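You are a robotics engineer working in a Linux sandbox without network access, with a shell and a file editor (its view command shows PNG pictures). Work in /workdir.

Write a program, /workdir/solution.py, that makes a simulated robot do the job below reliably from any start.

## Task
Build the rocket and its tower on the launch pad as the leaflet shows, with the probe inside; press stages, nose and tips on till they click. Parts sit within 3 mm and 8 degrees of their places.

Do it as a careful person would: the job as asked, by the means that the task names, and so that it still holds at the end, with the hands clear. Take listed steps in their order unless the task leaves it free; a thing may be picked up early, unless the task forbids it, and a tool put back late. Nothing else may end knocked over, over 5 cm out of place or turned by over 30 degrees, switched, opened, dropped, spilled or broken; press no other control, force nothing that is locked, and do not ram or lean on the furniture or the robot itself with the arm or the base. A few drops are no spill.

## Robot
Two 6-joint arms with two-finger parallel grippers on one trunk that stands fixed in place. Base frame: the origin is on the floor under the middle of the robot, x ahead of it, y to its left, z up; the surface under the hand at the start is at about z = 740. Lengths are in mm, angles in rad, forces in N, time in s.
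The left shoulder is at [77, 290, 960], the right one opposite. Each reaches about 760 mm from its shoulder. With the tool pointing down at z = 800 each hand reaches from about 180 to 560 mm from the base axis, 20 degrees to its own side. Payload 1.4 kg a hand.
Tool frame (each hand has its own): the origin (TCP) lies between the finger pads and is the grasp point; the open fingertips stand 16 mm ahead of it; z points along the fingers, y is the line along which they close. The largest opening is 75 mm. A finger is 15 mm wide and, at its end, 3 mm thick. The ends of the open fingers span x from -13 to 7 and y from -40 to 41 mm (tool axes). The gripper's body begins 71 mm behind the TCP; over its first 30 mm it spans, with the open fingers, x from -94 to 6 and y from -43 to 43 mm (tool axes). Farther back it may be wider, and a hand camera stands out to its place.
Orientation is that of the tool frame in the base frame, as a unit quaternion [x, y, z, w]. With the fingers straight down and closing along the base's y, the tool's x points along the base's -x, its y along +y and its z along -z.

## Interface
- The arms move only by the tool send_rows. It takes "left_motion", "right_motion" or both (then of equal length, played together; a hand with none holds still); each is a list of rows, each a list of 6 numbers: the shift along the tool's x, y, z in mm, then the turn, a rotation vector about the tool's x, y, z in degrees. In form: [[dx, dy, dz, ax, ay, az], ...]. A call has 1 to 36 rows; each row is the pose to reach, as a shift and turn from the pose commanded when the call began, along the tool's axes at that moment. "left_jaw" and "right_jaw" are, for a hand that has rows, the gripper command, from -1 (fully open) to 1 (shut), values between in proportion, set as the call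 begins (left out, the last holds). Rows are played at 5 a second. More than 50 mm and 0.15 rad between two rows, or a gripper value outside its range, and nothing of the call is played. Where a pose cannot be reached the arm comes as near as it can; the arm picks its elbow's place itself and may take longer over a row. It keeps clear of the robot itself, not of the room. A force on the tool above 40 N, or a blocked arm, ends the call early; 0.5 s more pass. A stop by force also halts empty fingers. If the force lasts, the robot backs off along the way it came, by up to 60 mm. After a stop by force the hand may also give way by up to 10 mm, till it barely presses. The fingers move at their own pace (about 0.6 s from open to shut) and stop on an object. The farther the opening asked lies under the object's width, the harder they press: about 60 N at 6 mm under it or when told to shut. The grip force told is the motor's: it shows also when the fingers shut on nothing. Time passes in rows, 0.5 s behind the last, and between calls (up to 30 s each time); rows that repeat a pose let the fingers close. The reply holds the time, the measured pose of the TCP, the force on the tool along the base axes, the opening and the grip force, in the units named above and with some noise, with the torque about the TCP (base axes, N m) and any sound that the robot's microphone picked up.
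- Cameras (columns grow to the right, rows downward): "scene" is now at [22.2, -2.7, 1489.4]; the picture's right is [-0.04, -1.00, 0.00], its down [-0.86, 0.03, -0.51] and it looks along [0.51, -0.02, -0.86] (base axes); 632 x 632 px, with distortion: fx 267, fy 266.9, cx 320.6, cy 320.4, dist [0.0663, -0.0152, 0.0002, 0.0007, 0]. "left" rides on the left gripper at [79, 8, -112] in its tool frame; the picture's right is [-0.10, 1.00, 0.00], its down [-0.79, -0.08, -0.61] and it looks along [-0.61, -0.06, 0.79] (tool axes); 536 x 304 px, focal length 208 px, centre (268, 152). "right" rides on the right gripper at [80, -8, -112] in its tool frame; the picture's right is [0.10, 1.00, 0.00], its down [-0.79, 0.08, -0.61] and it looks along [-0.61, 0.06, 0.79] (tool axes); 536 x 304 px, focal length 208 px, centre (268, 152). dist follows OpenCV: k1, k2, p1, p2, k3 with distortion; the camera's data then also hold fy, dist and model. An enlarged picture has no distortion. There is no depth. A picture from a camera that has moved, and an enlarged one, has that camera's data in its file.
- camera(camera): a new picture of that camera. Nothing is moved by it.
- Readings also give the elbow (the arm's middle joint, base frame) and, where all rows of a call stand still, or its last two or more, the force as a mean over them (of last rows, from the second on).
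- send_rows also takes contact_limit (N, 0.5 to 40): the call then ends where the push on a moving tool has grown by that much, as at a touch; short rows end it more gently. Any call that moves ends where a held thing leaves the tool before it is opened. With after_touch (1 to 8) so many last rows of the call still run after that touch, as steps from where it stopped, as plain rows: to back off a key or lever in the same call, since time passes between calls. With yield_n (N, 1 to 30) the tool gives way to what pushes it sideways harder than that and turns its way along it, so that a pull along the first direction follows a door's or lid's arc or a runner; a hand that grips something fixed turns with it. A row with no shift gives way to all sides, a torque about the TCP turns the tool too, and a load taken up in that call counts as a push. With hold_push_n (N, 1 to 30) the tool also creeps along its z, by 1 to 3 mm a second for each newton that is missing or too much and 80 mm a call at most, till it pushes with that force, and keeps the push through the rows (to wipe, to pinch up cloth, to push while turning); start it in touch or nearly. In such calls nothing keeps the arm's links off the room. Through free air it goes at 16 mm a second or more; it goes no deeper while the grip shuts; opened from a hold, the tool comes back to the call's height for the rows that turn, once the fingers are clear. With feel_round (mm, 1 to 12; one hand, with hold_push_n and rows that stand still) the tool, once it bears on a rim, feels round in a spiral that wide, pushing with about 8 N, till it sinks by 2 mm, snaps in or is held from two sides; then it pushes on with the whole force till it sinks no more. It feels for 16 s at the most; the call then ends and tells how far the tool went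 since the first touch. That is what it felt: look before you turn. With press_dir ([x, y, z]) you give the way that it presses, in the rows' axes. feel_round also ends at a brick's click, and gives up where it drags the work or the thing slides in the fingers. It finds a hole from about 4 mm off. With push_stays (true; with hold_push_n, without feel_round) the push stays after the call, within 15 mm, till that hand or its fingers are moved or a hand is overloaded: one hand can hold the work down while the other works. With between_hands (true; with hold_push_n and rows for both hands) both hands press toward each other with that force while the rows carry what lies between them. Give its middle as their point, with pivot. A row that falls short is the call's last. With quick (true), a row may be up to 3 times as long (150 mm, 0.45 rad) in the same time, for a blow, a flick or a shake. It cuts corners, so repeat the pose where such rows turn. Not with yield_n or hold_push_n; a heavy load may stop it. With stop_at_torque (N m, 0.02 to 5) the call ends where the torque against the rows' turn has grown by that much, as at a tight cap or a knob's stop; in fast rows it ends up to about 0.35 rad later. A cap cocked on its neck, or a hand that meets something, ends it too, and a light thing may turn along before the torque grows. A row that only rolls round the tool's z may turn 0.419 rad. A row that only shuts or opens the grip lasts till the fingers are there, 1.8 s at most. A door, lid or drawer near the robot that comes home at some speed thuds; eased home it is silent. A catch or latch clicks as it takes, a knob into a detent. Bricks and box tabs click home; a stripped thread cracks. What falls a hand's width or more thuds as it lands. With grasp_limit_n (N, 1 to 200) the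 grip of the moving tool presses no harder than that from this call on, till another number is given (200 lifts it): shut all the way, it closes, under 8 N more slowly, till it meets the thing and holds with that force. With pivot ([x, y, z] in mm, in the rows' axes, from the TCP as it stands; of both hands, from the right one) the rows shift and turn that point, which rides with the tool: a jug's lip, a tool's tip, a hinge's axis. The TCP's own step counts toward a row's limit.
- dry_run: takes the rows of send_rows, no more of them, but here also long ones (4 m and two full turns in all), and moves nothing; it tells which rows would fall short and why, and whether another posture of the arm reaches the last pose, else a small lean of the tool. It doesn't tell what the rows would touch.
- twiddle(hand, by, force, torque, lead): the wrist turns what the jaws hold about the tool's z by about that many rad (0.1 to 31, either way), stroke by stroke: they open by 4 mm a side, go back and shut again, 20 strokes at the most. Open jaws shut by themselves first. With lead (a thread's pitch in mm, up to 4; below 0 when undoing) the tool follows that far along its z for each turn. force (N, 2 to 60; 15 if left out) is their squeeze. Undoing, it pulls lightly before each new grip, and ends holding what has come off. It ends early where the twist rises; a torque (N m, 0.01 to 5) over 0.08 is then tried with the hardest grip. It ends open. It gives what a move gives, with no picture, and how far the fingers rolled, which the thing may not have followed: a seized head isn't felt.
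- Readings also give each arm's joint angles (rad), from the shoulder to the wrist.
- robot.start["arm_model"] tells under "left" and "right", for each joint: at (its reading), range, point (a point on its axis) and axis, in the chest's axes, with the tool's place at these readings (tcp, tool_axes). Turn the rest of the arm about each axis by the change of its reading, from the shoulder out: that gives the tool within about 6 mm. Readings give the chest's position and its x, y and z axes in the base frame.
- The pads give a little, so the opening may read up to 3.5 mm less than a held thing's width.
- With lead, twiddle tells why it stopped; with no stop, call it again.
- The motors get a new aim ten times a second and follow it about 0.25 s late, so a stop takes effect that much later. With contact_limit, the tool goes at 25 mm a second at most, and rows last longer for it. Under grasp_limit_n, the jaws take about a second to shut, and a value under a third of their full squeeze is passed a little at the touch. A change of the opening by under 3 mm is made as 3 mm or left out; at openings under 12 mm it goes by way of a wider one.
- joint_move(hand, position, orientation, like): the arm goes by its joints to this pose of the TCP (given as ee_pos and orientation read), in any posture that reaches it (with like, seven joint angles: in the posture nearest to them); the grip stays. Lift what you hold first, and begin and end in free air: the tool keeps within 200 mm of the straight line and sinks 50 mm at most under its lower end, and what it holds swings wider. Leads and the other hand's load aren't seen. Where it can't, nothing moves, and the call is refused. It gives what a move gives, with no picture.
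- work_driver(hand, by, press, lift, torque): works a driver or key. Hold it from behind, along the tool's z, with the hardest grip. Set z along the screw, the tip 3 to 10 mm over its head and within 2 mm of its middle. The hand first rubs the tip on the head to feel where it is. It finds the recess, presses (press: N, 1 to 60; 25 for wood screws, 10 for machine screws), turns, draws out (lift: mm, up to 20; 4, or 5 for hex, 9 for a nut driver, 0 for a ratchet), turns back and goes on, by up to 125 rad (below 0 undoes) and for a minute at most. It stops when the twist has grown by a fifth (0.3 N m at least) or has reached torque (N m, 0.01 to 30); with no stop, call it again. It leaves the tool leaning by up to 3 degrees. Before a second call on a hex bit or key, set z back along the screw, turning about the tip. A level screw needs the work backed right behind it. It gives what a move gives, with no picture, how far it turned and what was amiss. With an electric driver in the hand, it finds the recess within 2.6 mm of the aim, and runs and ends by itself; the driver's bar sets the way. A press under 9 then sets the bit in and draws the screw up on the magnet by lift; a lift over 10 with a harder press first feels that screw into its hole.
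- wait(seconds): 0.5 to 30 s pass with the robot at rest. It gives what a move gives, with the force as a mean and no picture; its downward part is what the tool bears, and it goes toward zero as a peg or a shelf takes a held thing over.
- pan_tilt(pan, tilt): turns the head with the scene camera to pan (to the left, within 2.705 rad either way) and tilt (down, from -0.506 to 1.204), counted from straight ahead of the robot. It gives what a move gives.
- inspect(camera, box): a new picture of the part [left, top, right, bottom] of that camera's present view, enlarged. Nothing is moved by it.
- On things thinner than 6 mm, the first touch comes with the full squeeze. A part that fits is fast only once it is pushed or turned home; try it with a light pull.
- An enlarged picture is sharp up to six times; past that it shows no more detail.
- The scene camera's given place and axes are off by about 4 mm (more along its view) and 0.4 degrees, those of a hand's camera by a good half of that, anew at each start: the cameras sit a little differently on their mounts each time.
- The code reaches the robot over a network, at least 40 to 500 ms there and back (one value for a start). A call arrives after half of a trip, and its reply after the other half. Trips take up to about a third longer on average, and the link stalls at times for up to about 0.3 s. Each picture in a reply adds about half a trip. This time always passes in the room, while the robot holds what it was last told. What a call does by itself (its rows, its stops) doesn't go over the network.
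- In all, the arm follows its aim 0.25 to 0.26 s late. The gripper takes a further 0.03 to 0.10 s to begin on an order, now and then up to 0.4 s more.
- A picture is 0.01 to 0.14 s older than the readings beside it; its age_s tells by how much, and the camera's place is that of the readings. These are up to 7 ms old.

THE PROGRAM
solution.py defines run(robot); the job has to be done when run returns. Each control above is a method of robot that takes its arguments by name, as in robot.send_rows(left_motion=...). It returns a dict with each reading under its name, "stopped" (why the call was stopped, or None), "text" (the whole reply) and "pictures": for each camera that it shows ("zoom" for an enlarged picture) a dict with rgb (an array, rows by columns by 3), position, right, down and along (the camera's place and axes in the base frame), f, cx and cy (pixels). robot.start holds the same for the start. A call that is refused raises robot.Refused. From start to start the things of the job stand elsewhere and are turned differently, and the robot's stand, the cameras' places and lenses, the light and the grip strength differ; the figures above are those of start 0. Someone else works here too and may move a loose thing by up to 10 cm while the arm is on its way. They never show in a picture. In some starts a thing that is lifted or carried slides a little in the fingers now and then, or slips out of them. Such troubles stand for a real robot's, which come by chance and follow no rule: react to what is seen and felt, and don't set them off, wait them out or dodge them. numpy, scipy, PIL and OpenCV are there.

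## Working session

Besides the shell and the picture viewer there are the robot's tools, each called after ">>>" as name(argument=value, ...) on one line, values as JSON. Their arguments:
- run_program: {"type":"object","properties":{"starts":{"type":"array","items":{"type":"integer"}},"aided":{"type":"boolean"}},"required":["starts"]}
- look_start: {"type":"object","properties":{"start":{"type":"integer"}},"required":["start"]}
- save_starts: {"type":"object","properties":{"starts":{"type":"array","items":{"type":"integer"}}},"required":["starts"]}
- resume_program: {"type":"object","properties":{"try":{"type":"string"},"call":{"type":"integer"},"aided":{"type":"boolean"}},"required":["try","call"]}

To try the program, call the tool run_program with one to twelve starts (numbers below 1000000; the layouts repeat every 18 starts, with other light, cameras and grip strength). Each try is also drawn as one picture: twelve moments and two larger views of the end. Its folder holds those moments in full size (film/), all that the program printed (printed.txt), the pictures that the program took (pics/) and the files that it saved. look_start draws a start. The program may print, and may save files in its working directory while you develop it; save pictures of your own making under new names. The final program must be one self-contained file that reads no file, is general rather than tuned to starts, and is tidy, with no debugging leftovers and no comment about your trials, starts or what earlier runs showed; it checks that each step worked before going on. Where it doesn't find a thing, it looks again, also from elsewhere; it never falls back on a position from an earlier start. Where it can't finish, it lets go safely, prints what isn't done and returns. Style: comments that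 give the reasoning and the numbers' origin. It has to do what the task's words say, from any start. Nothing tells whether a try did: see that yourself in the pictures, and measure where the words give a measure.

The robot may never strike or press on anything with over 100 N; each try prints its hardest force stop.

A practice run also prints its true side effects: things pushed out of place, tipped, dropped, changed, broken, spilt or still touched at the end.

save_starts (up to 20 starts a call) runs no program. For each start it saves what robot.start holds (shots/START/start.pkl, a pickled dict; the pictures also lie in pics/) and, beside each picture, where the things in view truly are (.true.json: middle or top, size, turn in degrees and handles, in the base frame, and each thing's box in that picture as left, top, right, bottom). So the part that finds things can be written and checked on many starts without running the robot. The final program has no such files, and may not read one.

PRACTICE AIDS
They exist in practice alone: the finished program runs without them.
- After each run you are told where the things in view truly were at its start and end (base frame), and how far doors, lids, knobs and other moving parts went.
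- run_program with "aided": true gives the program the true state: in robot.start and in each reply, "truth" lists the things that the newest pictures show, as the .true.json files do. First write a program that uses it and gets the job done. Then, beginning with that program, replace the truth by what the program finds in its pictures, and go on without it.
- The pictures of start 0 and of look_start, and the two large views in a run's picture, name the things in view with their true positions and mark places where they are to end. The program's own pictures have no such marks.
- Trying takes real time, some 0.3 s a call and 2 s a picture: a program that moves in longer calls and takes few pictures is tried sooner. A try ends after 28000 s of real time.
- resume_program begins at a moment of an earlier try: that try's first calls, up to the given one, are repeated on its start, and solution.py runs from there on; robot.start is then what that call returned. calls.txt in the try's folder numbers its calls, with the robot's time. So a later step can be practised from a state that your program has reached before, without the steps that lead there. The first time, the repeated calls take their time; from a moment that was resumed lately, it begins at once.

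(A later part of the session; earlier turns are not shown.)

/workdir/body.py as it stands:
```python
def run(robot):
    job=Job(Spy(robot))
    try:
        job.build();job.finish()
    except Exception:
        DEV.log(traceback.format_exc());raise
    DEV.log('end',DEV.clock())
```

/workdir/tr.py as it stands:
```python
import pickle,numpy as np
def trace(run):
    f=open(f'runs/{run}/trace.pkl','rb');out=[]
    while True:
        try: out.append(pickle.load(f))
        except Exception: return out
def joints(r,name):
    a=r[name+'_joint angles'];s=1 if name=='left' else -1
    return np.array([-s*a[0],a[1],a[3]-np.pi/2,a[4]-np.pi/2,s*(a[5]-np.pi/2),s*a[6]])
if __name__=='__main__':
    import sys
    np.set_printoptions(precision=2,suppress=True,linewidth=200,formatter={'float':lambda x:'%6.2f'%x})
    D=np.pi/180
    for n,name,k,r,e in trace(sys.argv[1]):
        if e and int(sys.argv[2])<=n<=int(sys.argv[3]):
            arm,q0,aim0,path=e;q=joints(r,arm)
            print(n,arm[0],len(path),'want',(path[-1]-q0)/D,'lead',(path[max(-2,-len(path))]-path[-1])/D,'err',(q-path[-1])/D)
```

View /workdir/tmp/m.png

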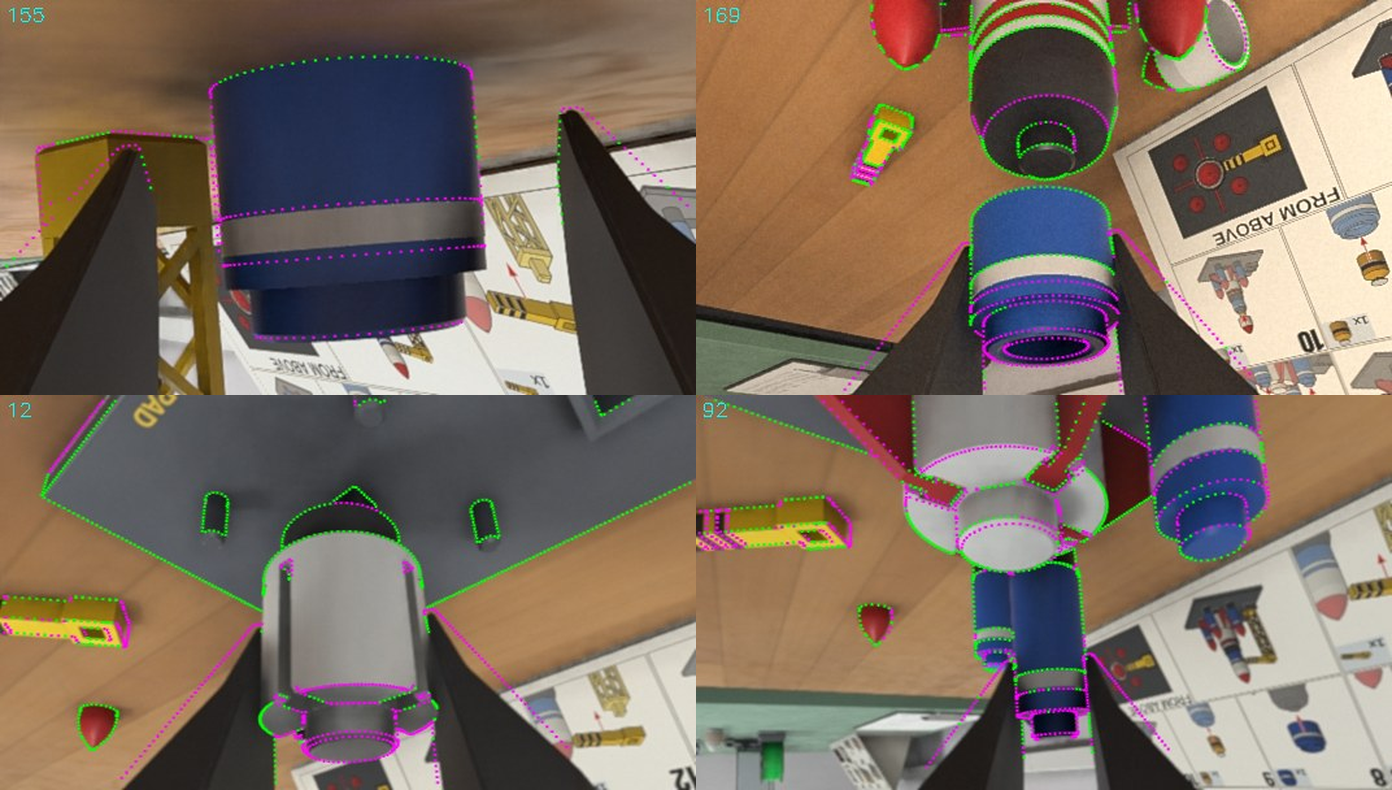

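```bash
cd /workdir && cat exp1.py | tail -22; python3 tr.py 022_start3 396 401; python3 - <<'EOF'
from tr import *
for n,name,k,r,e in trace('022_start3'):
    if n==401: print(r['text']); print(np.round(k['right_motion'],1))
EOF
```

```text
    def T_at(x,y,z,lean,turn=0):
        return shift(x,y,TABLE_Z+z)@rot(2,np.arctan2(y+300,x-60)+turn*DEG)@rot(1,-lean*DEG)@TOOL_DOWN@shift(*-PINCH)
    def low():
        c,r=hand_balls(arm.world()[None],arm.opening);z=c[0,:,2]-r-TABLE_Z
        T=arm.world()
        DEV.log('   lean',np.degrees(np.arccos(-T[2,2])),'lowest',z.min(),z.argmin(),'cam',z[-1],'tips',z[:3].min(),'pinch',apply(T,PINCH),'F',DEV.force(arm),DEV.last['right_moment'])
    for lean in (30,57,66,78,88):
        try:
            T=T_at(600,-520,0,lean);c,r=hand_balls(T[None],0);T=shift(0,0,-(c[0,:,2]-r-TABLE_Z).min())@T
            job.travel(arm,arm.joints_above(T,25),**arm.jaw(0));job.look_round(arm);DEV.log('probe',lean)
            for d in (6,0,-5,-10,-16,-22):
                arm.line_to(shift(0,0,d)@T,4.0,free=False);low()
            if lean==78: robot.inspect(camera='scene',box=[420,200,560,340])
            arm.line_to(shift(0,0,30)@T,10,free=False)
        except Setback as s: DEV.log(s)
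    for x,lean in ((600,40),(420,25)):
        T=T_at(x,-480,9,lean);job.travel(arm,arm.joints_above(T,25));arm.line_to(shift(0,0,-4)@T,4,free=False);q=arm.q.copy();DEV.log('press',x,lean)
        for f in (5,10,14,18,21,24,27,30,33,36,39):
            ok=arm.push(q,np.array([0,0,-f]),PINCH);DEV.log('  ',f,ok,DEV.force(arm),(arm.q-q)/DEG,'offset',np.linalg.norm((forward(arm.aim)-forward(arm.q))[:3,3]),(arm.aim-arm.q)/DEG)
            if not ok: break
        arm.push(arm.q,np.zeros(3),PINCH);arm.line_to(shift(0,0,40)@T,10,free=False)
    DEV.log('end',DEV.clock())
396 r 5 want [ -0.04   6.54   2.97   3.95   0.30   0.05] lead [  0.00   0.00   0.00   0.00   0.00   0.00] err [ -0.07  -6.47  -2.67  -4.31  -0.14   0.03]
397 r 5 want [  0.06   7.59   3.38   5.07   0.14  -0.03] lead [  0.00   0.00   0.00   0.00   0.00   0.00] err [ -0.08  -7.50  -3.38  -5.08  -0.14   0.02]
398 r 5 want [  0.10   8.66   4.09   5.79   0.17  -0.04] lead [  0.00   0.00   0.00   0.00   0.00   0.00] err [ -0.09  -8.64  -3.92  -5.82  -0.18   0.02]
399 r 5 want [  0.01   9.71   4.65   6.59   0.18  -0.05] lead [  0.00   0.00   0.00   0.00   0.00   0.00] err [  0.13  -9.54  -4.39  -6.43  -0.22   0.02]
400 r 5 want [ -0.08  10.65   5.08   7.04   0.27   0.01] lead [  0.00   0.00   0.00   0.00   0.00   0.00] err [  0.01 -10.06  -4.99  -7.01  -0.27   0.02]
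401 r 5 want [ -0.05  11.18   5.61   7.47   0.23  -0.01] lead [  0.00   0.00   0.00   0.00   0.00   0.00] err [ -0.12 -11.72  -5.91  -8.29  -0.46  -0.03]
clock: 637.2
left_ee_pos: [140.7, 511.4, 1049.7]
left_orientation: [-0.563, 0.821, 0.056, 0.084]
left_contact_force: [0.1, 0.6, -0.3]
left_moment: [0.01, 0.01, -0.01]
left_gripper_width: 43.7
left_finger_force: 0.0
left_joint angles: [-1.21, -0.154, 0.0, 1.67, 1.422, 1.566, -0.007]
left_elbow: [53.0, 280.9, 1221.1]
right_ee_pos: [541.4, -31.7, 843.3]
right_orientation: [-0.223, 0.936, 0.064, 0.265]
right_contact_force: [-1.4, -1.0, 7.3]
right_moment: [-0.07, 0.03, 0.0]
right_gripper_width: 22.7
right_finger_force: 58.0
right_joint angles: [0.511, 0.852, 0.0, 1.211, 0.529, 1.593, 0.038]
right_elbow: [250.9, -193.0, 1134.2]
right joints allow a turn about the tool's z of: [2.094, -2.094]
chest position: [-0.1, -0.1, 960.0]
chest axes: [[1.0, 0.0, 0.0002], [0.0, 1.0, 0.0], [-0.0002, 0.0, 1.0]]
head pan, tilt: [0.0, 0.948]
heard: snap
stops so far: 1
stopped in row 5 (right hand): the arm was blocked; the commanded pose is now the measured one
[[ 3.  -0.1  2.2  0.   0.5 -0. ]
 [ 6.  -0.1  4.4  0.   1.1 -0. ]
 [ 9.  -0.2  6.5  0.   1.6 -0. ]
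 [12.  -0.2  8.7  0.1  2.2 -0. ]
 [12.  -0.2  8.7  0.1  2.2 -0. ]]
```

```bash
cd /workdir && ls && wc -l src/*.py hooks.py body.py && cat mk2.sh v.sh
```

```text
__pycache__
bak
body.py
bundle.py
dev.py
dims.py
ed.py
exp1.py
exp2.py
exp3.py
exp4.py
hooks.py
kin.py
kin_test.py
lib.py
mk.sh
mk2.sh
mont.py
pics
plot.py
runs
shots
solution.py
src
start0
t1.py
t10.py
t11.py
t2.py
t20.py
t21.py
t22.py
t23.py
t24.py
t25.py
t26.py
t27.py
t28.py
t29.py
t3.py
t30.py
t31.py
t32.py
t33.py
t4.py
t5.py
t6.py
t7.py
t8.py
t9.py
tiles
tmp
tools.py
tr.py
truth.py
v.sh
    77 src/p0_head.py
   161 src/p1_shapes.py
   119 src/p2_kinematics.py
   142 src/p3_edges.py
   192 src/p4_parts.py
   176 src/p5_belief.py
   269 src/p6_arm.py
   196 src/p7_plan.py
   196 src/p8_find.py
   253 src/p8b_scene.py
   425 src/p9_job.py
    53 hooks.py
     7 body.py
  2266 total
#!/bin/bash
cd /workdir; cat src/p*.py hooks.py $1 > solution.py; python3 -m py_compile solution.py
#!/bin/bash
# compact view of a log: v.sh run [from-pattern] [lines]
sed -n "/${2:-.}/,\$p" runs/$1/log.txt | grep -v "found\|  pic \|travel\|stops so far" | awk '/hover/{h++;next} /slide|press/{n++;last=$0;next} {if(h)printf "      (%d hovers)\n",h; if(n)printf "      (%d) %s\n",n,last; h=0;n=0;print}' | sed 's/  */ /g' | cut -c1-${W:-130} | grep -v "lifted True\|gripped" | head -${3:-60}
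```

```bash
cd /workdir && cat src/p0*.py src/p1*.py src/p2*.py
```

```text
import collections
import itertools

import cv2
import numpy as np
from scipy.spatial import ConvexHull
from scipy.spatial.transform import Rotation

# ---------------------------------------------------------------------------
# Poses (4 x 4 matrices, mm) and twists (turn in rad, then shift in mm)
# ---------------------------------------------------------------------------

TABLE_Z = 740.0
DEG = np.pi / 180


def pose(R=None, t=(0, 0, 0)):
    T = np.eye(4)
    if R is not None:
        T[:3, :3] = R
    T[:3, 3] = t
    return T


def shift(x, y, z):
    return pose(t=(x, y, z))


def rot(axis, angle):
    """A turn about the x (0), y (1) or z (2) axis."""
    T = np.eye(4)
    i, j = (axis + 1) % 3, (axis + 2) % 3
    T[i, i] = T[j, j] = np.cos(angle)
    T[j, i] = np.sin(angle)
    T[i, j] = -T[j, i]
    return T


def inverse(T):
    return pose(T[:3, :3].T, -T[:3, :3].T @ T[:3, 3])


def apply(T, points):
    return np.asarray(points, float) @ T[:3, :3].T + T[:3, 3]


def small_pose(twist):
    return pose(Rotation.from_rotvec(twist[:3]).as_matrix(), twist[3:])


def twist_of(T):
    return np.r_[Rotation.from_matrix(T[:3, :3]).as_rotvec(), T[:3, 3]]


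def adjoint(T):
    """Takes a twist in the frame T to the same twist in T's parent frame."""
    A = np.zeros((6, 6))
    A[:3, :3] = A[3:, 3:] = T[:3, :3]
    A[3:, :3] = np.cross(T[:3, 3], T[:3, :3].T).T
    return A


def unit(v):
    return v / (np.linalg.norm(v, axis=-1, keepdims=True) + 1e-12)


def wrap(angle, period=2 * np.pi):
    return (angle + period / 2) % period - period / 2


def yaw_of(T):
    return np.arctan2(T[1, 0], T[0, 0])


def on_table(x, y, yaw=0.0):
    return shift(x, y, TABLE_Z) @ rot(2, yaw)


# ---------------------------------------------------------------------------
# Shapes: turned solids and convex blocks, which rays can hit and which have edges
# ---------------------------------------------------------------------------

# Colours as the scene camera shows them in neutral light: on walls, which the wood tints, and on tops.
# UNKNOWN stands for whatever has no one colour (a lattice, print, the room).
(UNKNOWN, WOOD, WHITE, RED, BLUE, BLACK, YELLOW, NAVY, SILVER, SLATE, GREY, RUBBER, GOLD) = range(13)
WALLS = np.array([(0, 0, 0), (108, 77, 52), (159, 149, 143), (118, 36, 32), (41, 65, 121), (39, 32, 29),
                  (145, 111, 23), (40, 35, 44), (145, 144, 146), (64, 63, 68), (62, 60, 63), (35, 34, 35),
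                  (135, 98, 31)], np.float32)
TOPS = np.array([(0, 0, 0), (154, 113, 77), (220, 219, 218), (169, 44, 46), (51, 94, 180), (56, 55, 56),
                 (220, 183, 46), (36, 40, 66), (171, 170, 173), (92, 93, 101), (108, 106, 112), (48, 47, 48),
                 (205, 163, 74)], np.float32)
EDGE_STEP = 1.6     # mm between the points at which an edge is looked for


def fractions(length):
    n = int(length / EDGE_STEP + 0.37) + 1
    return (np.arange(n) + 0.5) / n


class Turned:
    """A solid of revolution. Its outline runs from the axis at the bottom out, up and back in;
    each (radius, height, colour) gives the colour of the stretch that ends there."""

    def __init__(self, outline, at=(0, 0)):
        self.r, self.z, colour = np.array(outline, float).T
        self.colour = colour[1:].astype(int)
        self.at = np.array([at[0], at[1], 0.0])
        self.dr, self.dz = np.diff(self.r), np.diff(self.z)

    def fixed_edges(self):
        """Rings where the colour changes or the outline bends by over 20 degrees."""
        slope = np.arctan2(self.dz, self.dr)
        for k in range(1, len(self.dr)):
            if self.colour[k] != self.colour[k - 1] or abs(wrap(slope[k] - slope[k - 1])) > 20 * DEG:
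                a = 2 * np.pi * fractions(2 * np.pi * self.r[k])
                c, s = np.cos(a), np.sin(a)
                yield (np.c_[self.r[k] * c, self.r[k] * s, self.z[k] + 0 * a] + self.at,
                       np.c_[-s, c, 0 * a])

    def outline_edges(self, eye):
        """The lines along which the sight from `eye` grazes each conical stretch."""
        e = eye - self.at
        for r, z, dr, dz in zip(self.r, self.z, self.dr, self.dz):
            if dz < 1.5:
                continue
            cos = (r + dr * (e[2] - z) / dz) / (np.hypot(e[0], e[1]) + 1e-9)
            if abs(cos) < 1:
                s = fractions(np.hypot(dr, dz))[:, None]
                for a in np.arctan2(e[1], e[0]) + np.arccos(cos) * np.array([-1, 1]):
                    along = np.array([dr * np.cos(a), dr * np.sin(a), dz])
                    foot = np.array([r * np.cos(a), r * np.sin(a), z]) + self.at
                    yield foot + s * along, np.tile(unit(along), (len(s), 1))

    def hit(self, eye, rays):
        """For each ray: distance to the first face it meets, that face's normal and its colour."""
        e = eye - self.at
        dx, dy, dw = rays.T[:, :, None]
        r, z, dr = self.r[:-1], self.z[:-1], self.dr
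        flat = np.abs(self.dz) < 0.05
        dz = np.where(flat, 1.0, self.dz)
        r0, r1 = r + dr * (e[2] - z) / dz, dr * dw / dz     # the cone's radius along the ray
        a, b = dx * dx + dy * dy - r1 * r1, e[0] * dx + e[1] * dy - r0 * r1
        with np.errstate(invalid='ignore', divide='ignore'):
            root = np.sqrt(b * b - a * (e[0] ** 2 + e[1] ** 2 - r0 * r0))
            t = np.where(flat, (z - e[2]) / dw, (-b - np.sign(dz) * root) / a)
            s = np.where(flat, (np.hypot(e[0] + t * dx, e[1] + t * dy) - r) / (dr + 1e-9),
                         (e[2] + t * dw - z) / dz)
            t = np.where((s >= 0) & (s <= 1) & (t > 0), t, np.inf)
        k = t.argmin(1)
        t = t.min(1)
        out = unit(e[:2] + np.where(np.isfinite(t), t, 0)[:, None] * rays[:, :2])
        return t, unit(np.c_[out * self.dz[k, None], -dr[k]]), self.colour[k]

    def corners(self):
        a = np.arange(12) * np.pi / 6
        return np.vstack([np.c_[r * np.cos(a), r * np.sin(a), z + 0 * a]
                          for r, z in zip(self.r, self.z)]) + self.at


class Block:
    """The convex hull of some points, in one colour."""

    def __init__(self, points, colour):
        self.points, self.colour = np.array(points, float), colour
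        self.hull = ConvexHull(self.points)
        self.planes = np.unique(self.hull.equations.round(5), axis=0)

    def fixed_edges(self):
        """Creases of over 20 degrees."""
        hull, ends = self.hull, []
        for i, others in enumerate(hull.neighbors):
            for j in others[others > i]:
                if hull.equations[i, :3] @ hull.equations[j, :3] < np.cos(20 * DEG):
                    ends.append(sorted(set(hull.simplices[i]) & set(hull.simplices[j])))
        for a, b in self.points[sorted(ends)]:
            s = fractions(np.linalg.norm(b - a))[:, None]
            yield a + s * (b - a), np.tile(unit(b - a), (len(s), 1))

    def outline_edges(self, eye):
        return ()

    def hit(self, eye, rays):
        rate = rays @ self.planes[:, :3].T + 1e-12
        t = -(self.planes[:, :3] @ eye + self.planes[:, 3]) / rate
        entry = np.where(rate < 0, t, -np.inf)
        t_in, t_out = entry.max(1), np.where(rate > 0, t, np.inf).min(1)
        return (np.where((t_in < t_out) & (t_in > 0), t_in, np.inf),
                self.planes[entry.argmax(1), :3], np.full(len(rays), self.colour))

    def corners(self):
        return self.points


def box(xs, ys, zs, colour, place=np.eye(4)):
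    return Block(apply(place, list(itertools.product(xs, ys, zs))), colour)


def prism(outline, zs, colour, place=np.eye(4)):
    return Block(apply(place, [(x, y, z) for x, y in outline for z in zs]), colour)


def square_post(half, z0, z1, bevel, colour):
    """A square peg with a bevelled top."""
    return Block([(sx * h, sy * h, z) for sx in (-1, 1) for sy in (-1, 1)
                  for h, z in ((half, z0), (half, z1 - bevel), (half - bevel, z1))], colour)


QUARTERS = [rot(2, k * np.pi / 2) for k in range(4)]


class Shape:
    """Some solids that move together."""

    def __init__(self, solids):
        self.solids = solids
        self.corners = np.vstack([s.corners() for s in solids])
        self.centre = (self.corners.min(0) + self.corners.max(0)) / 2
        self.radius = np.linalg.norm(self.corners - self.centre, axis=1).max() + 0.5
        edges = [e for s in solids if np.any(s.colour != UNKNOWN) for e in s.fixed_edges()]
        self.fixed = [np.vstack(part) for part in zip(*edges)] if edges else [np.zeros((0, 3))] * 2

    def edges(self, eye):
        """Points on all edges that may show from `eye`, and the edges' directions there."""
        edges = [self.fixed] + [e for s in self.solids for e in s.outline_edges(eye)]
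        return [np.vstack(part) for part in zip(*edges)]

    def hit(self, eye, rays):
        return first_hit([solid.hit(eye, rays) for solid in self.solids])


def first_hit(hits):
    best, normal, colour = hits[0]
    for t, n, c in hits[1:]:
        nearer = t < best
        best[nearer], normal[nearer], colour[nearer] = t[nearer], n[nearer], c[nearer]
    return best, normal, colour


# ---------------------------------------------------------------------------
# The arm: robot.start["arm_model"] in closed form. The joints q are the heading, three pitch
# joints, the wrist's roll and its twist; poses are in the frame of the first joint.
# ---------------------------------------------------------------------------

Q_MIN = np.array([-2.0, -1.5, -1.25, -3.1, -1.53, -2.05])   # the elbow stays 5 degrees from straight
Q_MAX = np.array([2.0, 2.05, 1.48, -0.035, 1.53, 2.05])
AXES = (2, 1, 1, 1, 0, 2)
LINKS = np.array([(20, 0, 0), (0, 0, 264), (245, 0, 60), (0, 0, -74), (0, 0, 0), (-44, 0, -166.3)], float)
FULL_OPENING = 75.0
TOOL_DOWN = np.diag([-1.0, 1.0, -1.0, 1.0])
PINCH = np.array([0.5, 0.0, 9.0])       # the middle of the fingers' last 15 mm, in the tool frame


def joint_frames(q):
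    """For joints (..., 6): the frames (..., 7, 4, 4) of the six joints and of the tool."""
    q = np.asarray(q, float)
    frames = np.empty(q.shape[:-1] + (7, 4, 4))
    T = np.broadcast_to(np.eye(4), q.shape[:-1] + (4, 4)).copy()
    for k, axis in enumerate(AXES):
        i, j = (axis + 1) % 3, (axis + 2) % 3
        c, s = np.cos(q[..., k, None]), np.sin(q[..., k, None])
        T[..., i], T[..., j] = c * T[..., i] + s * T[..., j], c * T[..., j] - s * T[..., i]
        frames[..., k, :, :] = T
        T[..., :3, 3] += T[..., :3, :3] @ LINKS[k]
    frames[..., 6, :, :] = T @ TOOL_DOWN
    return frames


def forward(q):
    return joint_frames(q)[..., 6, :, :]


def backward(T):
    """Joints for tool poses (..., 4, 4), elbow up; NaN where the arm is too short."""
    R = T[..., :3, :3] * np.diag(TOOL_DOWN)[:3]
    wrist = T[..., :3, 3] - R @ LINKS[5]
    heading = np.arctan2(wrist[..., 1], wrist[..., 0])
    c, s = np.cos(heading)[..., None], np.sin(heading)[..., None]
    ahead, aside = c * R[..., 0, :] + s * R[..., 1, :], c * R[..., 1, :] - s * R[..., 0, :]
    pitch = np.arctan2(ahead[..., 2], R[..., 2, 2])
    x = np.hypot(wrist[..., 0], wrist[..., 1]) - LINKS[0, 0] - LINKS[3, 2] * np.sin(pitch)
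    z = wrist[..., 2] - LINKS[3, 2] * np.cos(pitch)
    upper, fore = np.linalg.norm(LINKS[1:3], axis=1)
    with np.errstate(invalid='ignore'):
        bend = np.arccos((x * x + z * z - upper ** 2 - fore ** 2) / (2 * upper * fore))
    shoulder = np.arctan2(x, z) - np.arctan2(fore * np.sin(bend), upper + fore * np.cos(bend))
    elbow = bend - np.arctan2(LINKS[2, 0], LINKS[2, 2])
    return np.stack([heading, shoulder, elbow, pitch - shoulder - elbow,
                     -np.arcsin(np.clip(aside[..., 2], -1, 1)), np.arctan2(aside[..., 0], aside[..., 1])], -1)


def screws(q):
    """The twist (6 x 6, one column a joint) that each joint gives the tool."""
    frames = joint_frames(q)
    axes = frames[range(6), :3, AXES]
    return np.vstack([axes.T, np.cross(frames[:6, :3, 3], axes).T])


def gravity_torques(q):
    """About what each joint carries (N m), with half a kilogram to a kilogram and a half a link."""
    frames = joint_frames(q)
    places = frames[:, :3, 3]
    centres = np.vstack([(places[:4] + places[1:5]) / 2, places[4], apply(frames[6], (-40, 0, -100))])
    weights = 9.81 * np.array([0, 1.5, 1.0, 0.5, 0.4, 0.75])
    loads = np.c_[-centres[:, 1], centres[:, 0], np.zeros((6, 3)), -np.ones(6)] * weights[:, None]
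    return (screws(q).T * np.cumsum(loads[::-1], 0)[::-1]).sum(1) / 1000


def finger_back(z):
    """A finger is a wedge: straight at x = 7 on the camera's side, slanting on the other."""
    return np.interp(z, (-51, -39, 16), (-94, -60, -6))


def finger_thickness(z):
    return np.interp(z, (-60, 16), (27, 3))


def finger_balls():
    """Balls (x, y from the inner face, z, radius) that fill a finger."""
    balls = []
    for z, n in ((14.5, 3), (9, 4), (3, 4), (-4, 4), (-12, 4), (-21, 4), (-31, 4), (-43, 4), (-57, 5)):
        r = finger_thickness(z) / 2
        balls += [(x, r, z, r) for x in np.linspace(7.5 - 0.8 * r, finger_back(z) + 0.8 * r, n)]
    return np.array(balls)


FINGER_BALLS = finger_balls()
# The gripper's plate and motors, and the camera on its stalk (tool frame).
HAND_BALLS = np.array([(x, y, -80, 17) for x in (-4, -28, -52, -76) for y in (-30, 0, 30)]
                      + [(-46, 0, z, 34) for z in (-108, -138, -166)] + [(-70, 0, -98, 22)]
                      + [(x, 0, -115, 10) for x in (8, 26, 44, 62)] + [(83, 0, -120, 15)]
                      + [(x, y, z, 3) for x, z in ((99, -121), (88, -107)) for y in (-16, 0, 16)], float)
# Balls along the links: (joint frame, x, y, z, radius).
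LINK_BALLS = np.array([(3, 0, 0, 0, 48), (3, 0, 0, -45, 42), (3, 45, 0, -74, 38), (3, 80, 0, -74, 38)]
                      + [(2, x, 0, 60, 42) for x in (0, 50, 100, 150, 200)]
                      + [(1, 0, 0, z, 46) for z in (0, 60, 120, 180, 264)], float)


def hand_balls(tool, opening):
    """Centres (n, m, 3) and radii (m) of the balls that fill the hand at n tool poses."""
    local = np.zeros((len(tool), 2, len(FINGER_BALLS), 3)) + FINGER_BALLS[:, :3]
    local[..., 1] = (local[..., 1] + np.reshape(opening, (-1, 1, 1)) / 2) * [[1], [-1]]
    local = np.concatenate([local.reshape(len(tool), -1, 3), np.tile(HAND_BALLS[:, :3], (len(tool), 1, 1))], 1)
    return (local @ tool[:, :3, :3].transpose(0, 2, 1) + tool[:, None, :3, 3],
            np.r_[FINGER_BALLS[:, 3], FINGER_BALLS[:, 3], HAND_BALLS[:, 3]])


def link_balls(shoulder, q):
    frames = (shoulder @ joint_frames(q))[:, LINK_BALLS[:, 0].astype(int)]
    return np.einsum('nmij,mj->nmi', frames[..., :3, :3], LINK_BALLS[:, 1:4]) + frames[..., :3, 3], LINK_BALLS[:, 4]


FINGER_SHAPES = [Shape([Block([(x, side * y, z) for z in (16, -50) for x in (7.3, finger_back(max(z, -39)))
                               for y in (0, finger_thickness(z))], RUBBER),
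                        box((-94, 8), (0, side * 28), (-66, -44), UNKNOWN)]) for side in (1, -1)]
PALM_SHAPE = Shape([box((-94, 13), (-75, 75), (-90, -58), UNKNOWN)])
```

```bash
cd /workdir && cat src/p3*.py src/p4*.py
```

```text
# ---------------------------------------------------------------------------
# Pictures: where a shape's edges should show, and where they do
# ---------------------------------------------------------------------------

class Picture:
    """A picture without distortion; `given` is the camera's pose as the robot reports it."""

    def __init__(self, data):
        self.rgb = np.asarray(data['rgb'], np.float32)
        self.f = data['f']
        self.centre = np.array([data['cx'], data['cy']]) - 0.5    # as array indices
        self.size = np.array(self.rgb.shape[1::-1])
        axes = np.array([data['right'], data['down'], data['along']]).T
        self.given = pose(Rotation.from_matrix(axes).as_matrix(), data['position'])
        self.turn = np.eye(4)       # from the camera to the picture, where that is not as it was taken
        self.blurred = {}

    def lens(self):
        return np.array([[self.f, 0, self.centre[0]], [0, self.f, self.centre[1]], [0, 0, 1]])

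    def pixels(self, points):
        """Pixels of points that are given in the camera's frame."""
        return self.centre + self.f * points[..., :2] / np.maximum(points[..., 2:], 1e-3)

    def rays(self, pixels):
        return unit(np.c_[(pixels - self.centre) / self.f, np.ones(len(pixels))])

    def inside(self, pixels, margin=0):
        return np.all((pixels >= margin) & (pixels <= self.size - 1 - margin), axis=-1)

    def sample(self, pixels, blur=0.6):
        """Colours at an (n, m, 2) array of pixels."""
        if blur not in self.blurred:
            self.blurred[blur] = cv2.GaussianBlur(self.rgb, (0, 0), blur)
        return cv2.remap(self.blurred[blur], pixels.astype(np.float32), None, cv2.INTER_LINEAR,
                         borderMode=cv2.BORDER_REPLICATE)


def cast(things, eye, rays):
    """Follows rays (base frame) into a list of (shape, pose). Gives the distance, the index of
    the thing met (-1 for none), its colour's name and the colour to be expected in a picture."""
    with np.errstate(divide='ignore'):
        depth = np.where(rays[:, 2] < -0.02, (TABLE_Z - eye[2]) / rays[:, 2], np.inf)
    colour = np.where(np.isfinite(depth), WOOD, UNKNOWN)
    which, upward = np.full(len(rays), -1), np.ones(len(rays))
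    for i, (shape, T) in enumerate(things):
        to_centre = apply(T, shape.centre) - eye
        near = np.flatnonzero(to_centre @ to_centre - np.maximum(rays @ to_centre, 0) ** 2 < shape.radius ** 2)
        if len(near):
            t, normal, c = shape.hit(apply(inverse(T), eye), rays[near] @ T[:3, :3])
            first = t < depth[near]
            k = near[first]
            depth[k], which[k], colour[k], upward[k] = t[first], i, c[first], normal[first] @ T[2, :3]
    return depth, which, colour, WALLS[colour] + (TOPS - WALLS)[colour] * upward[:, None]


class Edges:
    """The edge points of things[wanted] that show in a picture, each with the change of colour
    that is expected across it. Rays cast just to both sides of a point tell both."""

    def __init__(self, picture, camera, things, wanted, spacing=3.0):
        eye, to_camera = camera[:3, 3], inverse(camera)
        found = [(np.zeros((0, 3)),) * 2 + (np.zeros(0, int),) * 2]
        for i in wanted:
            shape, T = things[i]
            centre = apply(to_camera @ T, shape.centre)
            reach = 2 * picture.f * shape.radius / max(centre[2] - shape.radius, 1)
            if centre[2] > -shape.radius and picture.inside(picture.pixels(centre), -reach):
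                points, along = shape.edges(apply(inverse(T), eye))
                every = int(spacing * np.linalg.norm(centre) / picture.f / EDGE_STEP) + 1
                index = np.arange(0, len(points), every)
                found.append((points[index], along[index], np.full(len(index), i), index))
        self.picture = picture
        self.points, self.along, self.owner, self.index = (np.concatenate(part) for part in zip(*found))
        self.place(camera, [T for _, T in things])
        self.keep((self.seen[:, 2] > 25) & picture.inside(self.pixel, 2))

        distance = np.linalg.norm(self.seen, axis=1)
        aside = np.maximum(1.2, 0.3 * picture.f / distance)[:, None] * self.normal
        rays = picture.rays(np.vstack([self.pixel - aside, self.pixel + aside])) @ camera[:3, :3].T
        depth, which, colour, rgb = (a.reshape(2, len(distance), *a.shape[1:]) for a in cast(things, eye, rays))
        slack = 1.0 + 7.0 * distance / picture.f + 0.02 * distance
        own = (which == self.owner) & (np.abs(depth - distance) < slack)
        # Either side may be lit more or less than expected, so a change of hue counts more than one of brightness.
        values, vectors = np.linalg.eigh(np.eye(3) + np.einsum('kni,knj->nij', rgb, rgb) / 85 ** 2)
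        self.whiten = vectors / np.sqrt(values)[:, None]
        self.contrast = np.einsum('nc,ncd->nd', rgb[1] - rgb[0], self.whiten)
        self.keep(own.any(0) & (depth > distance - slack).all(0) & (colour != UNKNOWN).all(0)
                  & (np.linalg.norm(rgb[1] - rgb[0], axis=1) > 20))

    def keep(self, mask):
        for name, value in list(vars(self).items()):
            if isinstance(value, np.ndarray):
                setattr(self, name, value[mask])

    def place(self, camera, poses):
        """Projects the points for these poses of the camera and the things."""
        T = (inverse(camera) @ np.array(poses))[self.owner]
        self.seen = np.einsum('nij,nj->ni', T[:, :3, :3], self.points) + T[:, :3, 3]
        ahead = self.seen + 0.1 * np.einsum('nij,nj->ni', T[:, :3, :3], self.along)
        self.pixel = self.picture.pixels(self.seen)
        self.normal = unit(self.picture.pixels(ahead) - self.pixel)[:, ::-1] * [-1, 1]

    def jacobian(self):
        """Pixels across the edge for a twist of its thing, taken in the camera's frame."""
        n, p = self.normal, self.seen
        g = np.c_[n, -(n * p[:, :2]).sum(1) / p[:, 2]] * self.picture.f / p[:, 2:]
        return np.c_[np.cross(p, g), g]

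    def strength(self, change):
        """How much (n, m, 3) changes of colour look like the expected ones, from 0 to 1."""
        size = np.linalg.norm(self.contrast, axis=1)[:, None]
        along = np.maximum(np.einsum('nmc,nc->nm', change, self.contrast) / size, 0)
        alike = along / (np.linalg.norm(change, axis=2) + 0.5)
        return along * alike ** 2 / (along + 0.25 * size + 2)

    def match(self, reach):
        """Looks across each edge up to `reach` px. Gives the offset to the likeliest step of
        colour, and that step's strength."""
        step = 0.5 if reach <= 4 else 1.0 if reach <= 10 else 2.0
        s = np.arange(-int(reach / step) - 3, int(reach / step) + 4) * step
        line = self.pixel[:, None] + s[:, None] * self.normal[:, None]
        tangent = max(1.0, step) * (self.normal[:, ::-1] * [1, -1])[:, None]
        colour = sum(self.picture.sample(line + k * tangent, max(0.6, step * 0.7)) for k in (-1, 0, 1)) / 3
        change, s = (colour[:, 4:] - colour[:, :-4]) @ self.whiten, s[2:-2]
        steep = np.einsum('nmc,nc->nm', change, self.contrast)
        peak = (steep[:, 1:-1] >= steep[:, :-2]) & (steep[:, 1:-1] > steep[:, 2:])
        strength = self.strength(change)[:, 1:-1] * peak * self.picture.inside(line[:, 3:-3], 1)
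        k = (strength * np.exp(-0.5 * (s[1:-1] / reach) ** 2)).argmax(1)
        rows = np.arange(len(k))
        a, b, c = (steep[rows, k + j] for j in range(3))
        return s[k + 1] + step * np.clip(0.5 * (a - c) / (a - 2 * b + c - 1e-9), -0.5, 0.5), strength[rows, k]

    def score(self, pixels, width):
        """Mean strength of the edges when they are put at (n, m, 2) pixels, for each of the m."""
        aside = width * self.normal[:, None]
        blur = max(0.6, round(0.6 * width, 1))
        change = self.picture.sample(pixels + aside, blur) - self.picture.sample(pixels - aside, blur)
        return (self.strength(change @ self.whiten) * self.picture.inside(pixels)).mean(0)


# ---------------------------------------------------------------------------
# The parts. Sizes are read off enlarged pictures; each frame has its origin under the part
# as it stands in the rocket, and z up.
# ---------------------------------------------------------------------------

SPINS = [rot(2, a * DEG) for a in range(0, 360, 10)]


def grips(width, points, headings=(0,)):
    """Tool poses that pinch a part at each (x, z), at every lean about the closing line; higher up
    where the fingertips' corners (7 mm from the pinch each way) would come within 3.5 mm of its foot."""
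    return [(shift(x, 0, max(z, 3.5 + 7 * (np.cos(lean) + abs(np.sin(lean))))) @ rot(2, heading * DEG) @ rot(1, -lean)
             @ TOOL_DOWN @ shift(*-PINCH), width)
            for x, z in points for heading in headings for lean in np.arange(-180, 180, 7.5) * DEG]


def column(radius, top, x=0.0, y=0.0, half=(0.0, 0.0)):
    """An upright rounded box that a part fills: what the hand has to keep out of."""
    return (x, y, *half, radius, top)


def distances(points, room):
    """From each point (..., 3) to the nearest of some columns."""
    x, y, yaw, half_x, half_y, radius, top = room.astype(np.float32).T
    px, py, pz = np.moveaxis(points.astype(np.float32), -1, 0)[..., None]
    dx, dy, c, s = px - x, py - y, np.cos(yaw), np.sin(yaw)
    a, b = np.maximum(np.abs(c * dx + s * dy) - half_x, 0), np.maximum(np.abs(c * dy - s * dx) - half_y, 0)
    a, b = np.maximum(np.sqrt(a * a + b * b) - radius, 0), np.maximum(pz - top, 0)
    return np.sqrt((a * a + b * b).min(-1, initial=1e8))


def stud(radius, z0, z1, colour):
    return [(radius, z0, colour), (radius, z1 - 1, colour), (radius - 1, z1, colour), (0, z1, colour)]


class Kind:
    """One sort of thing. `alike` are the turns after which it is the same; `lying` are its
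    poses at rest on a table other than standing; `depth` is how far it slides into its seat.
    `makeshift` holds are good enough to bring it nearer, but not to fit it."""

    def __init__(self, name, solids, columns, holds=(), alike=(np.eye(4),), lying=(), depth=0.0, clicks=False,
                 makeshift=()):
        self.name, self.shape, self.columns = name, Shape(solids), np.array(columns, float)
        holds = [(G, width, sound) for group, sound in ((holds, True), (makeshift, False))
                 for G, width in group if self.fits_in_hand(G, width)]
        self.grips, self.widths, self.sound = (np.array([hold[k] for hold in holds]) for k in range(3))
        self.alike, self.round = np.array(alike), alike is SPINS
        self.depth, self.clicks = depth, clicks
        self.height = self.shape.corners[:, 2].max()
        self.rests = [np.eye(4)]
        for R in lying:
            self.rests.append(shift(*-apply(R, self.shape.centre)[:2], -apply(R, self.shape.corners)[:, 2].min()) @ R)

    def fits_in_hand(self, G, width):
        """Do only the fingers' inner faces touch the part?"""
        centres, radii = hand_balls(G[None], width + 1)
        gaps = distances(centres[0], self.room(np.eye(4))) - radii
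        return ((gaps > np.where(np.arange(len(radii)) < 2 * len(FINGER_BALLS), 0, 5)) | (centres[0, :, 2] < -radii - 5)).all()

    def nearest(self, T, goal):
        """T, turned by that one of the like turns which brings it nearest to `goal`."""
        return T @ self.alike[np.trace((inverse(goal) @ T @ self.alike)[:, :3, :3], axis1=1, axis2=2).argmax()]

    def room(self, T):
        """The columns that it fills at a pose, as (x, y, yaw, half length, half width, radius, top)."""
        if T[2, 2] > 0.97:
            c = self.columns
            return np.c_[apply(T, c[:, [0, 1, 5]])[:, :2], np.full(len(c), yaw_of(T)), c[:, 2:5], c[:, 5] + T[2, 3]]
        heading = np.arctan2(T[1, 2], T[0, 2])
        corners = apply(rot(2, -heading) @ T, self.shape.corners)
        low, high = corners.min(0), corners.max(0)
        return np.array([[*apply(rot(2, heading), (low + high) / 2)[:2], heading, *(high - low)[:2] / 2, 0, high[2]]])


class Assembly:
    """Things that stand on one another, as one upright kind with one shape."""
    rests = alike = [np.eye(4)]

    def __init__(self, things):
        self.things, self.shape = things, self
        self.corners = np.vstack([apply(T, shape.corners) for shape, T in things])
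        self.centre = (self.corners.min(0) + self.corners.max(0)) / 2
        self.radius = np.linalg.norm(self.corners - self.centre, axis=1).max() + 0.5

    def edges(self, eye):
        edges = [(shape.edges(apply(inverse(T), eye)), T) for shape, T in self.things]
        return (np.vstack([apply(T, points) for (points, _), T in edges]),
                np.vstack([along @ T[:3, :3].T for (_, along), T in edges]))

    def hit(self, eye, rays):
        hits = [(shape.hit(apply(inverse(T), eye), rays @ T[:3, :3]), T) for shape, T in self.things]
        return first_hit([(t, normal @ T[:3, :3].T, colour) for (t, normal, colour), T in hits])


def tail_solids():
    """A nozzle, a core with the stud, and four sectors whose lips form the T-slots."""
    solids = [Turned([(0, 0, 0), (18.7, 0, BLACK), (18, 15, BLACK), (24, 15, WHITE), (24, 20, WHITE),
                      (12.7, 20, WHITE)] + stud(12.7, 59.5, 68, WHITE)[1:]),
              prism([apply(Q, (13.1, y, 0))[:2] for Q in QUARTERS for y in (-4.4, 4.4)], (20, 59.5), WHITE)]
    arc = np.linspace(np.arcsin(4.4 / 24), np.arccos(4.4 / 24), 12)
    for Q in QUARTERS:
        solids.append(prism([*(24 * np.c_[np.cos(arc), np.sin(arc)]), (13.1, 4.4), (4.4, 13.1)], (20, 59.5), WHITE, Q))
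        solids += [prism([(20.4, 2.4 * s), (23.9, 2.4 * s), (23.6, 4.4 * s), (20.4, 4.4 * s)], (20, 58), WHITE, Q)
                   for s in (-1, 1)]
    return solids


PAD_TOP = 12.3
PINS = [apply(Q, (33.23, 33.23, 0))[:2] for Q in QUARTERS]
SOCKET_Y = 90.0
RACK_TOP = 6.0
RACK_ROWS = (-54, -18, 18, 54)
RACK_SLOTS = [shift(-23, y, RACK_TOP) for y in RACK_ROWS]
ON_SIDE = [rot(1, 90 * DEG)]

PAD = Kind('pad',
           [box((-73.6, 73.6), (-73.6, 111.7), (1.5, PAD_TOP), SLATE),
            box((-73.6, 73.6), (-73.6, 111.7), (0, 1.5), UNKNOWN), square_post(5.85, PAD_TOP, 25.6, 1, SLATE)]
           + [Turned([(0, PAD_TOP, 0)] + stud(3.75, PAD_TOP, 30, SLATE), pin) for pin in PINS]
           + [box((12.25, 16.8), (-16.8, 16.8), (PAD_TOP, 25), SLATE, shift(0, SOCKET_Y, 0) @ Q) for Q in QUARTERS],
           [column(0, PAD_TOP, 0, 19, (74, 93)), column(0, 26, half=(6, 6)), column(0, 25, 0, SOCKET_Y, (17, 17))]
           + [column(4, 30, *pin) for pin in PINS])
RACK = Kind('rack',
            [box((-25.3, 26.3), (-72, 72), (0, RACK_TOP), GREY)]
            + [box((-11.4, 22.5), (y + 2.7 * s, y + 6.4 * s), (RACK_TOP, 16), GREY) for y in RACK_ROWS for s in (-1, 1)],
            [column(0, RACK_TOP, half=(26, 72))] + [column(0, 16, 5.5, y, (17, 6.4)) for y in RACK_ROWS])
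TAIL = Kind('tail', tail_solids(), [column(24, 60), column(13, 68)],
            grips(48, [(0, 38)], (25, 35, 45, 55, 65)), QUARTERS, [rot(1, 90 * DEG) @ rot(2, 45 * DEG)], depth=13.6)
FIN = Kind('fin',
           [box((0, 5.9), (-4, 4), (0, 39), RED),
            Block([(x, y, z) for x, z in ((5.9, 0), (46, 0), (46, 13), (11, 39), (5.9, 39)) for y in (-2.05, 2.05)], RED)],
           [column(0, 39, 3, 0, (3, 4))] + [column(0, top, x, 0, (5, 2)) for x, top in ((11, 39), (21, 35), (31, 28), (41, 20))],
           grips(4.1, [(22, 23), (28, 22), (33, 21.5)], (0, 180)),
           lying=[rot(0, 88 * DEG), rot(0, -88 * DEG)], depth=40)
BOOSTER = Kind('booster',
               [Turned([(0, 0, 0), (10.6, 0, BLACK), (11.5, 18.7, BLACK), (12, 18.7, BLUE), (12, 53.5, BLUE),
                        (12, 59.7, WHITE), (12, 66, BLUE)] + stud(7.5, 66, 74, BLUE))],
               [column(12, 66), column(7.5, 74)], grips(24, [(0, 46), (0, 56)]), SPINS, ON_SIDE, depth=18)
TIP = Kind('tip',
           [Turned([(0, 0, 0), (12, 0, RED), (12, 7.5, RED), (10.4, 15, RED), (7.7, 20, RED), (3.8, 25, RED),
                    (1, 28.3, RED), (0, 28.3, RED)])],
           [column(12, 14), column(9.5, 21), column(5, 29)], grips(24, [(0, 11.5)]), SPINS, [rot(1, 108 * DEG)],
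           depth=8, clicks=True, makeshift=grips(24, [(0, 17), (0, 22)]))
LOWER_TANK = Kind('lower tank',
                  [Turned([(0, 0, 0), (24, 0, WHITE), (24, 29.8, WHITE), (24, 34.7, RED), (24, 37, WHITE),
                           (24, 42, RED), (24, 46, WHITE)] + stud(15, 46, 55, WHITE))],
                  [column(24, 46), column(15, 55)], grips(48, [(0, 22), (0, 32)]), SPINS, ON_SIDE,
                  depth=8.5, clicks=True)
COLLAR = Kind('collar',
              [Turned([(0, 0, 0), (24, 0, BLACK), (24, 8, BLACK), (20, 22, BLACK)] + stud(9, 22, 31, BLACK))],
              [column(24, 14), column(22, 22), column(9, 31)], grips(48, [(0, 11.5)]), SPINS, [rot(1, 106 * DEG)],
              depth=9, clicks=True)
UPPER_TANK = Kind('upper tank',
                  [Turned([(0, 0, 0), (20, 0, BLUE), (20, 19.3, BLUE), (20, 26.2, WHITE), (20, 30, BLUE)]
                          + stud(16.55, 30, 38, BLUE)[:3]
                          + [(12.2, 38, BLUE), (11.2, 37, BLUE), (11.2, 30, BLUE), (0, 30, BLUE)])],
                  [column(20, 30), column(16.6, 38)], grips(40, [(0, 15)]), SPINS, ON_SIDE, depth=9, clicks=True)
PROBE = Kind('probe',
             [Turned([(0, 0, 0), (11, 0, GOLD), (11, 11.5, GOLD), (11, 17.4, NAVY), (11, 21, GOLD),
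                      (3.3, 26, GOLD), (7, 29.5, SILVER), (7, 31, SILVER), (0, 31, SILVER)])],
             [column(11, 23), column(7, 31)], grips(22, [(0, 20), (0, 13)]), SPINS, ON_SIDE, depth=8)
NOSE = Kind('nose',
            [Turned([(0, 34, 0), (13.5, 34, UNKNOWN), (17, 21, UNKNOWN), (17, 0, GREY), (20, 0, WHITE), (20, 22, WHITE),
                     (16.9, 34.1, WHITE), (13, 42.5, RED), (8.5, 49.5, RED), (2, 56.5, RED), (0, 57, RED)])],
            [column(20, 30), column(17, 41), column(11, 52), column(5, 57)], grips(40, [(0, 13)]), SPINS,
            [rot(1, 104.5 * DEG), rot(1, 114 * DEG)], depth=8, clicks=True)
TOWER = Kind('tower',
             [box((-12, 12), (-12, 12), (0, 11), YELLOW), box((-12, 12), (-12, 12), (135, 140), YELLOW),
              square_post(5, 140, 154, 1, YELLOW), box((-11.5, 11.5), (-11.5, 11.5), (11, 135), UNKNOWN)]
             + [box((9.5, 12), (9.5, 12), (11, 135), YELLOW, Q) for Q in QUARTERS],
             [column(0, 140, half=(12, 12)), column(0, 154, half=(5, 5))], grips(24, [(0, 85), (0, 102)]), QUARTERS,
             ON_SIDE, depth=13)
TOWER_ARM = Kind('tower arm',
                 [box((5.3, 11), (-11, 11), (0, 13), YELLOW, Q) for Q in QUARTERS]
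                 + [box(xs, (-7, 7), (0, 11.2), BLACK if k % 2 else YELLOW)
                    for k, xs in enumerate(itertools.pairwise((11, 39.6, 44.6, 49.7, 54.7, 59.8, 64.8, 66)))],
                 [column(0, 13, half=(11, 11)), column(0, 11, 38.5, 0, (27.5, 7))],
                 grips(22, [(0, 11.5)], (0, 180)) + grips(14, [(26, 11.5), (45, 11.5)], (0, 180)),
                 lying=[rot(0, 90 * DEG), rot(0, -90 * DEG)], depth=14,
                 makeshift=grips(32, [(0, 11.5), (30, 11.5), (52, 11.5)], (-30, 30, 150, 210)))

# The leaflet, step by step: the part, the step that gave its seat (None: the pad), and its place there.
# Of like parts the far ones come first, so that the hand need not reach over the near ones.
STEPS = ([(TAIL, None, shift(0, 0, PAD_TOP))]
         + [(FIN, 0, QUARTERS[k] @ shift(13.6, 0, 19)) for k in (0, 1, 3, 2)]
         + [(BOOSTER, None, shift(*PINS[k], PAD_TOP)) for k in (0, 3, 1, 2)]
         + [(TIP, 5 + k, shift(0, 0, 66)) for k in range(4)]
         + [(LOWER_TANK, 0, shift(0, 0, 59.7)), (COLLAR, 13, shift(0, 0, 46)), (UPPER_TANK, 14, shift(0, 0, 22)),
            (PROBE, 15, shift(0, 0, 30)), (NOSE, 15, shift(0, 0, 30)), (TOWER, None, shift(0, SOCKET_Y, PAD_TOP)),
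            (TOWER_ARM, 18, shift(0, 0, 140) @ rot(2, -90 * DEG))])
```

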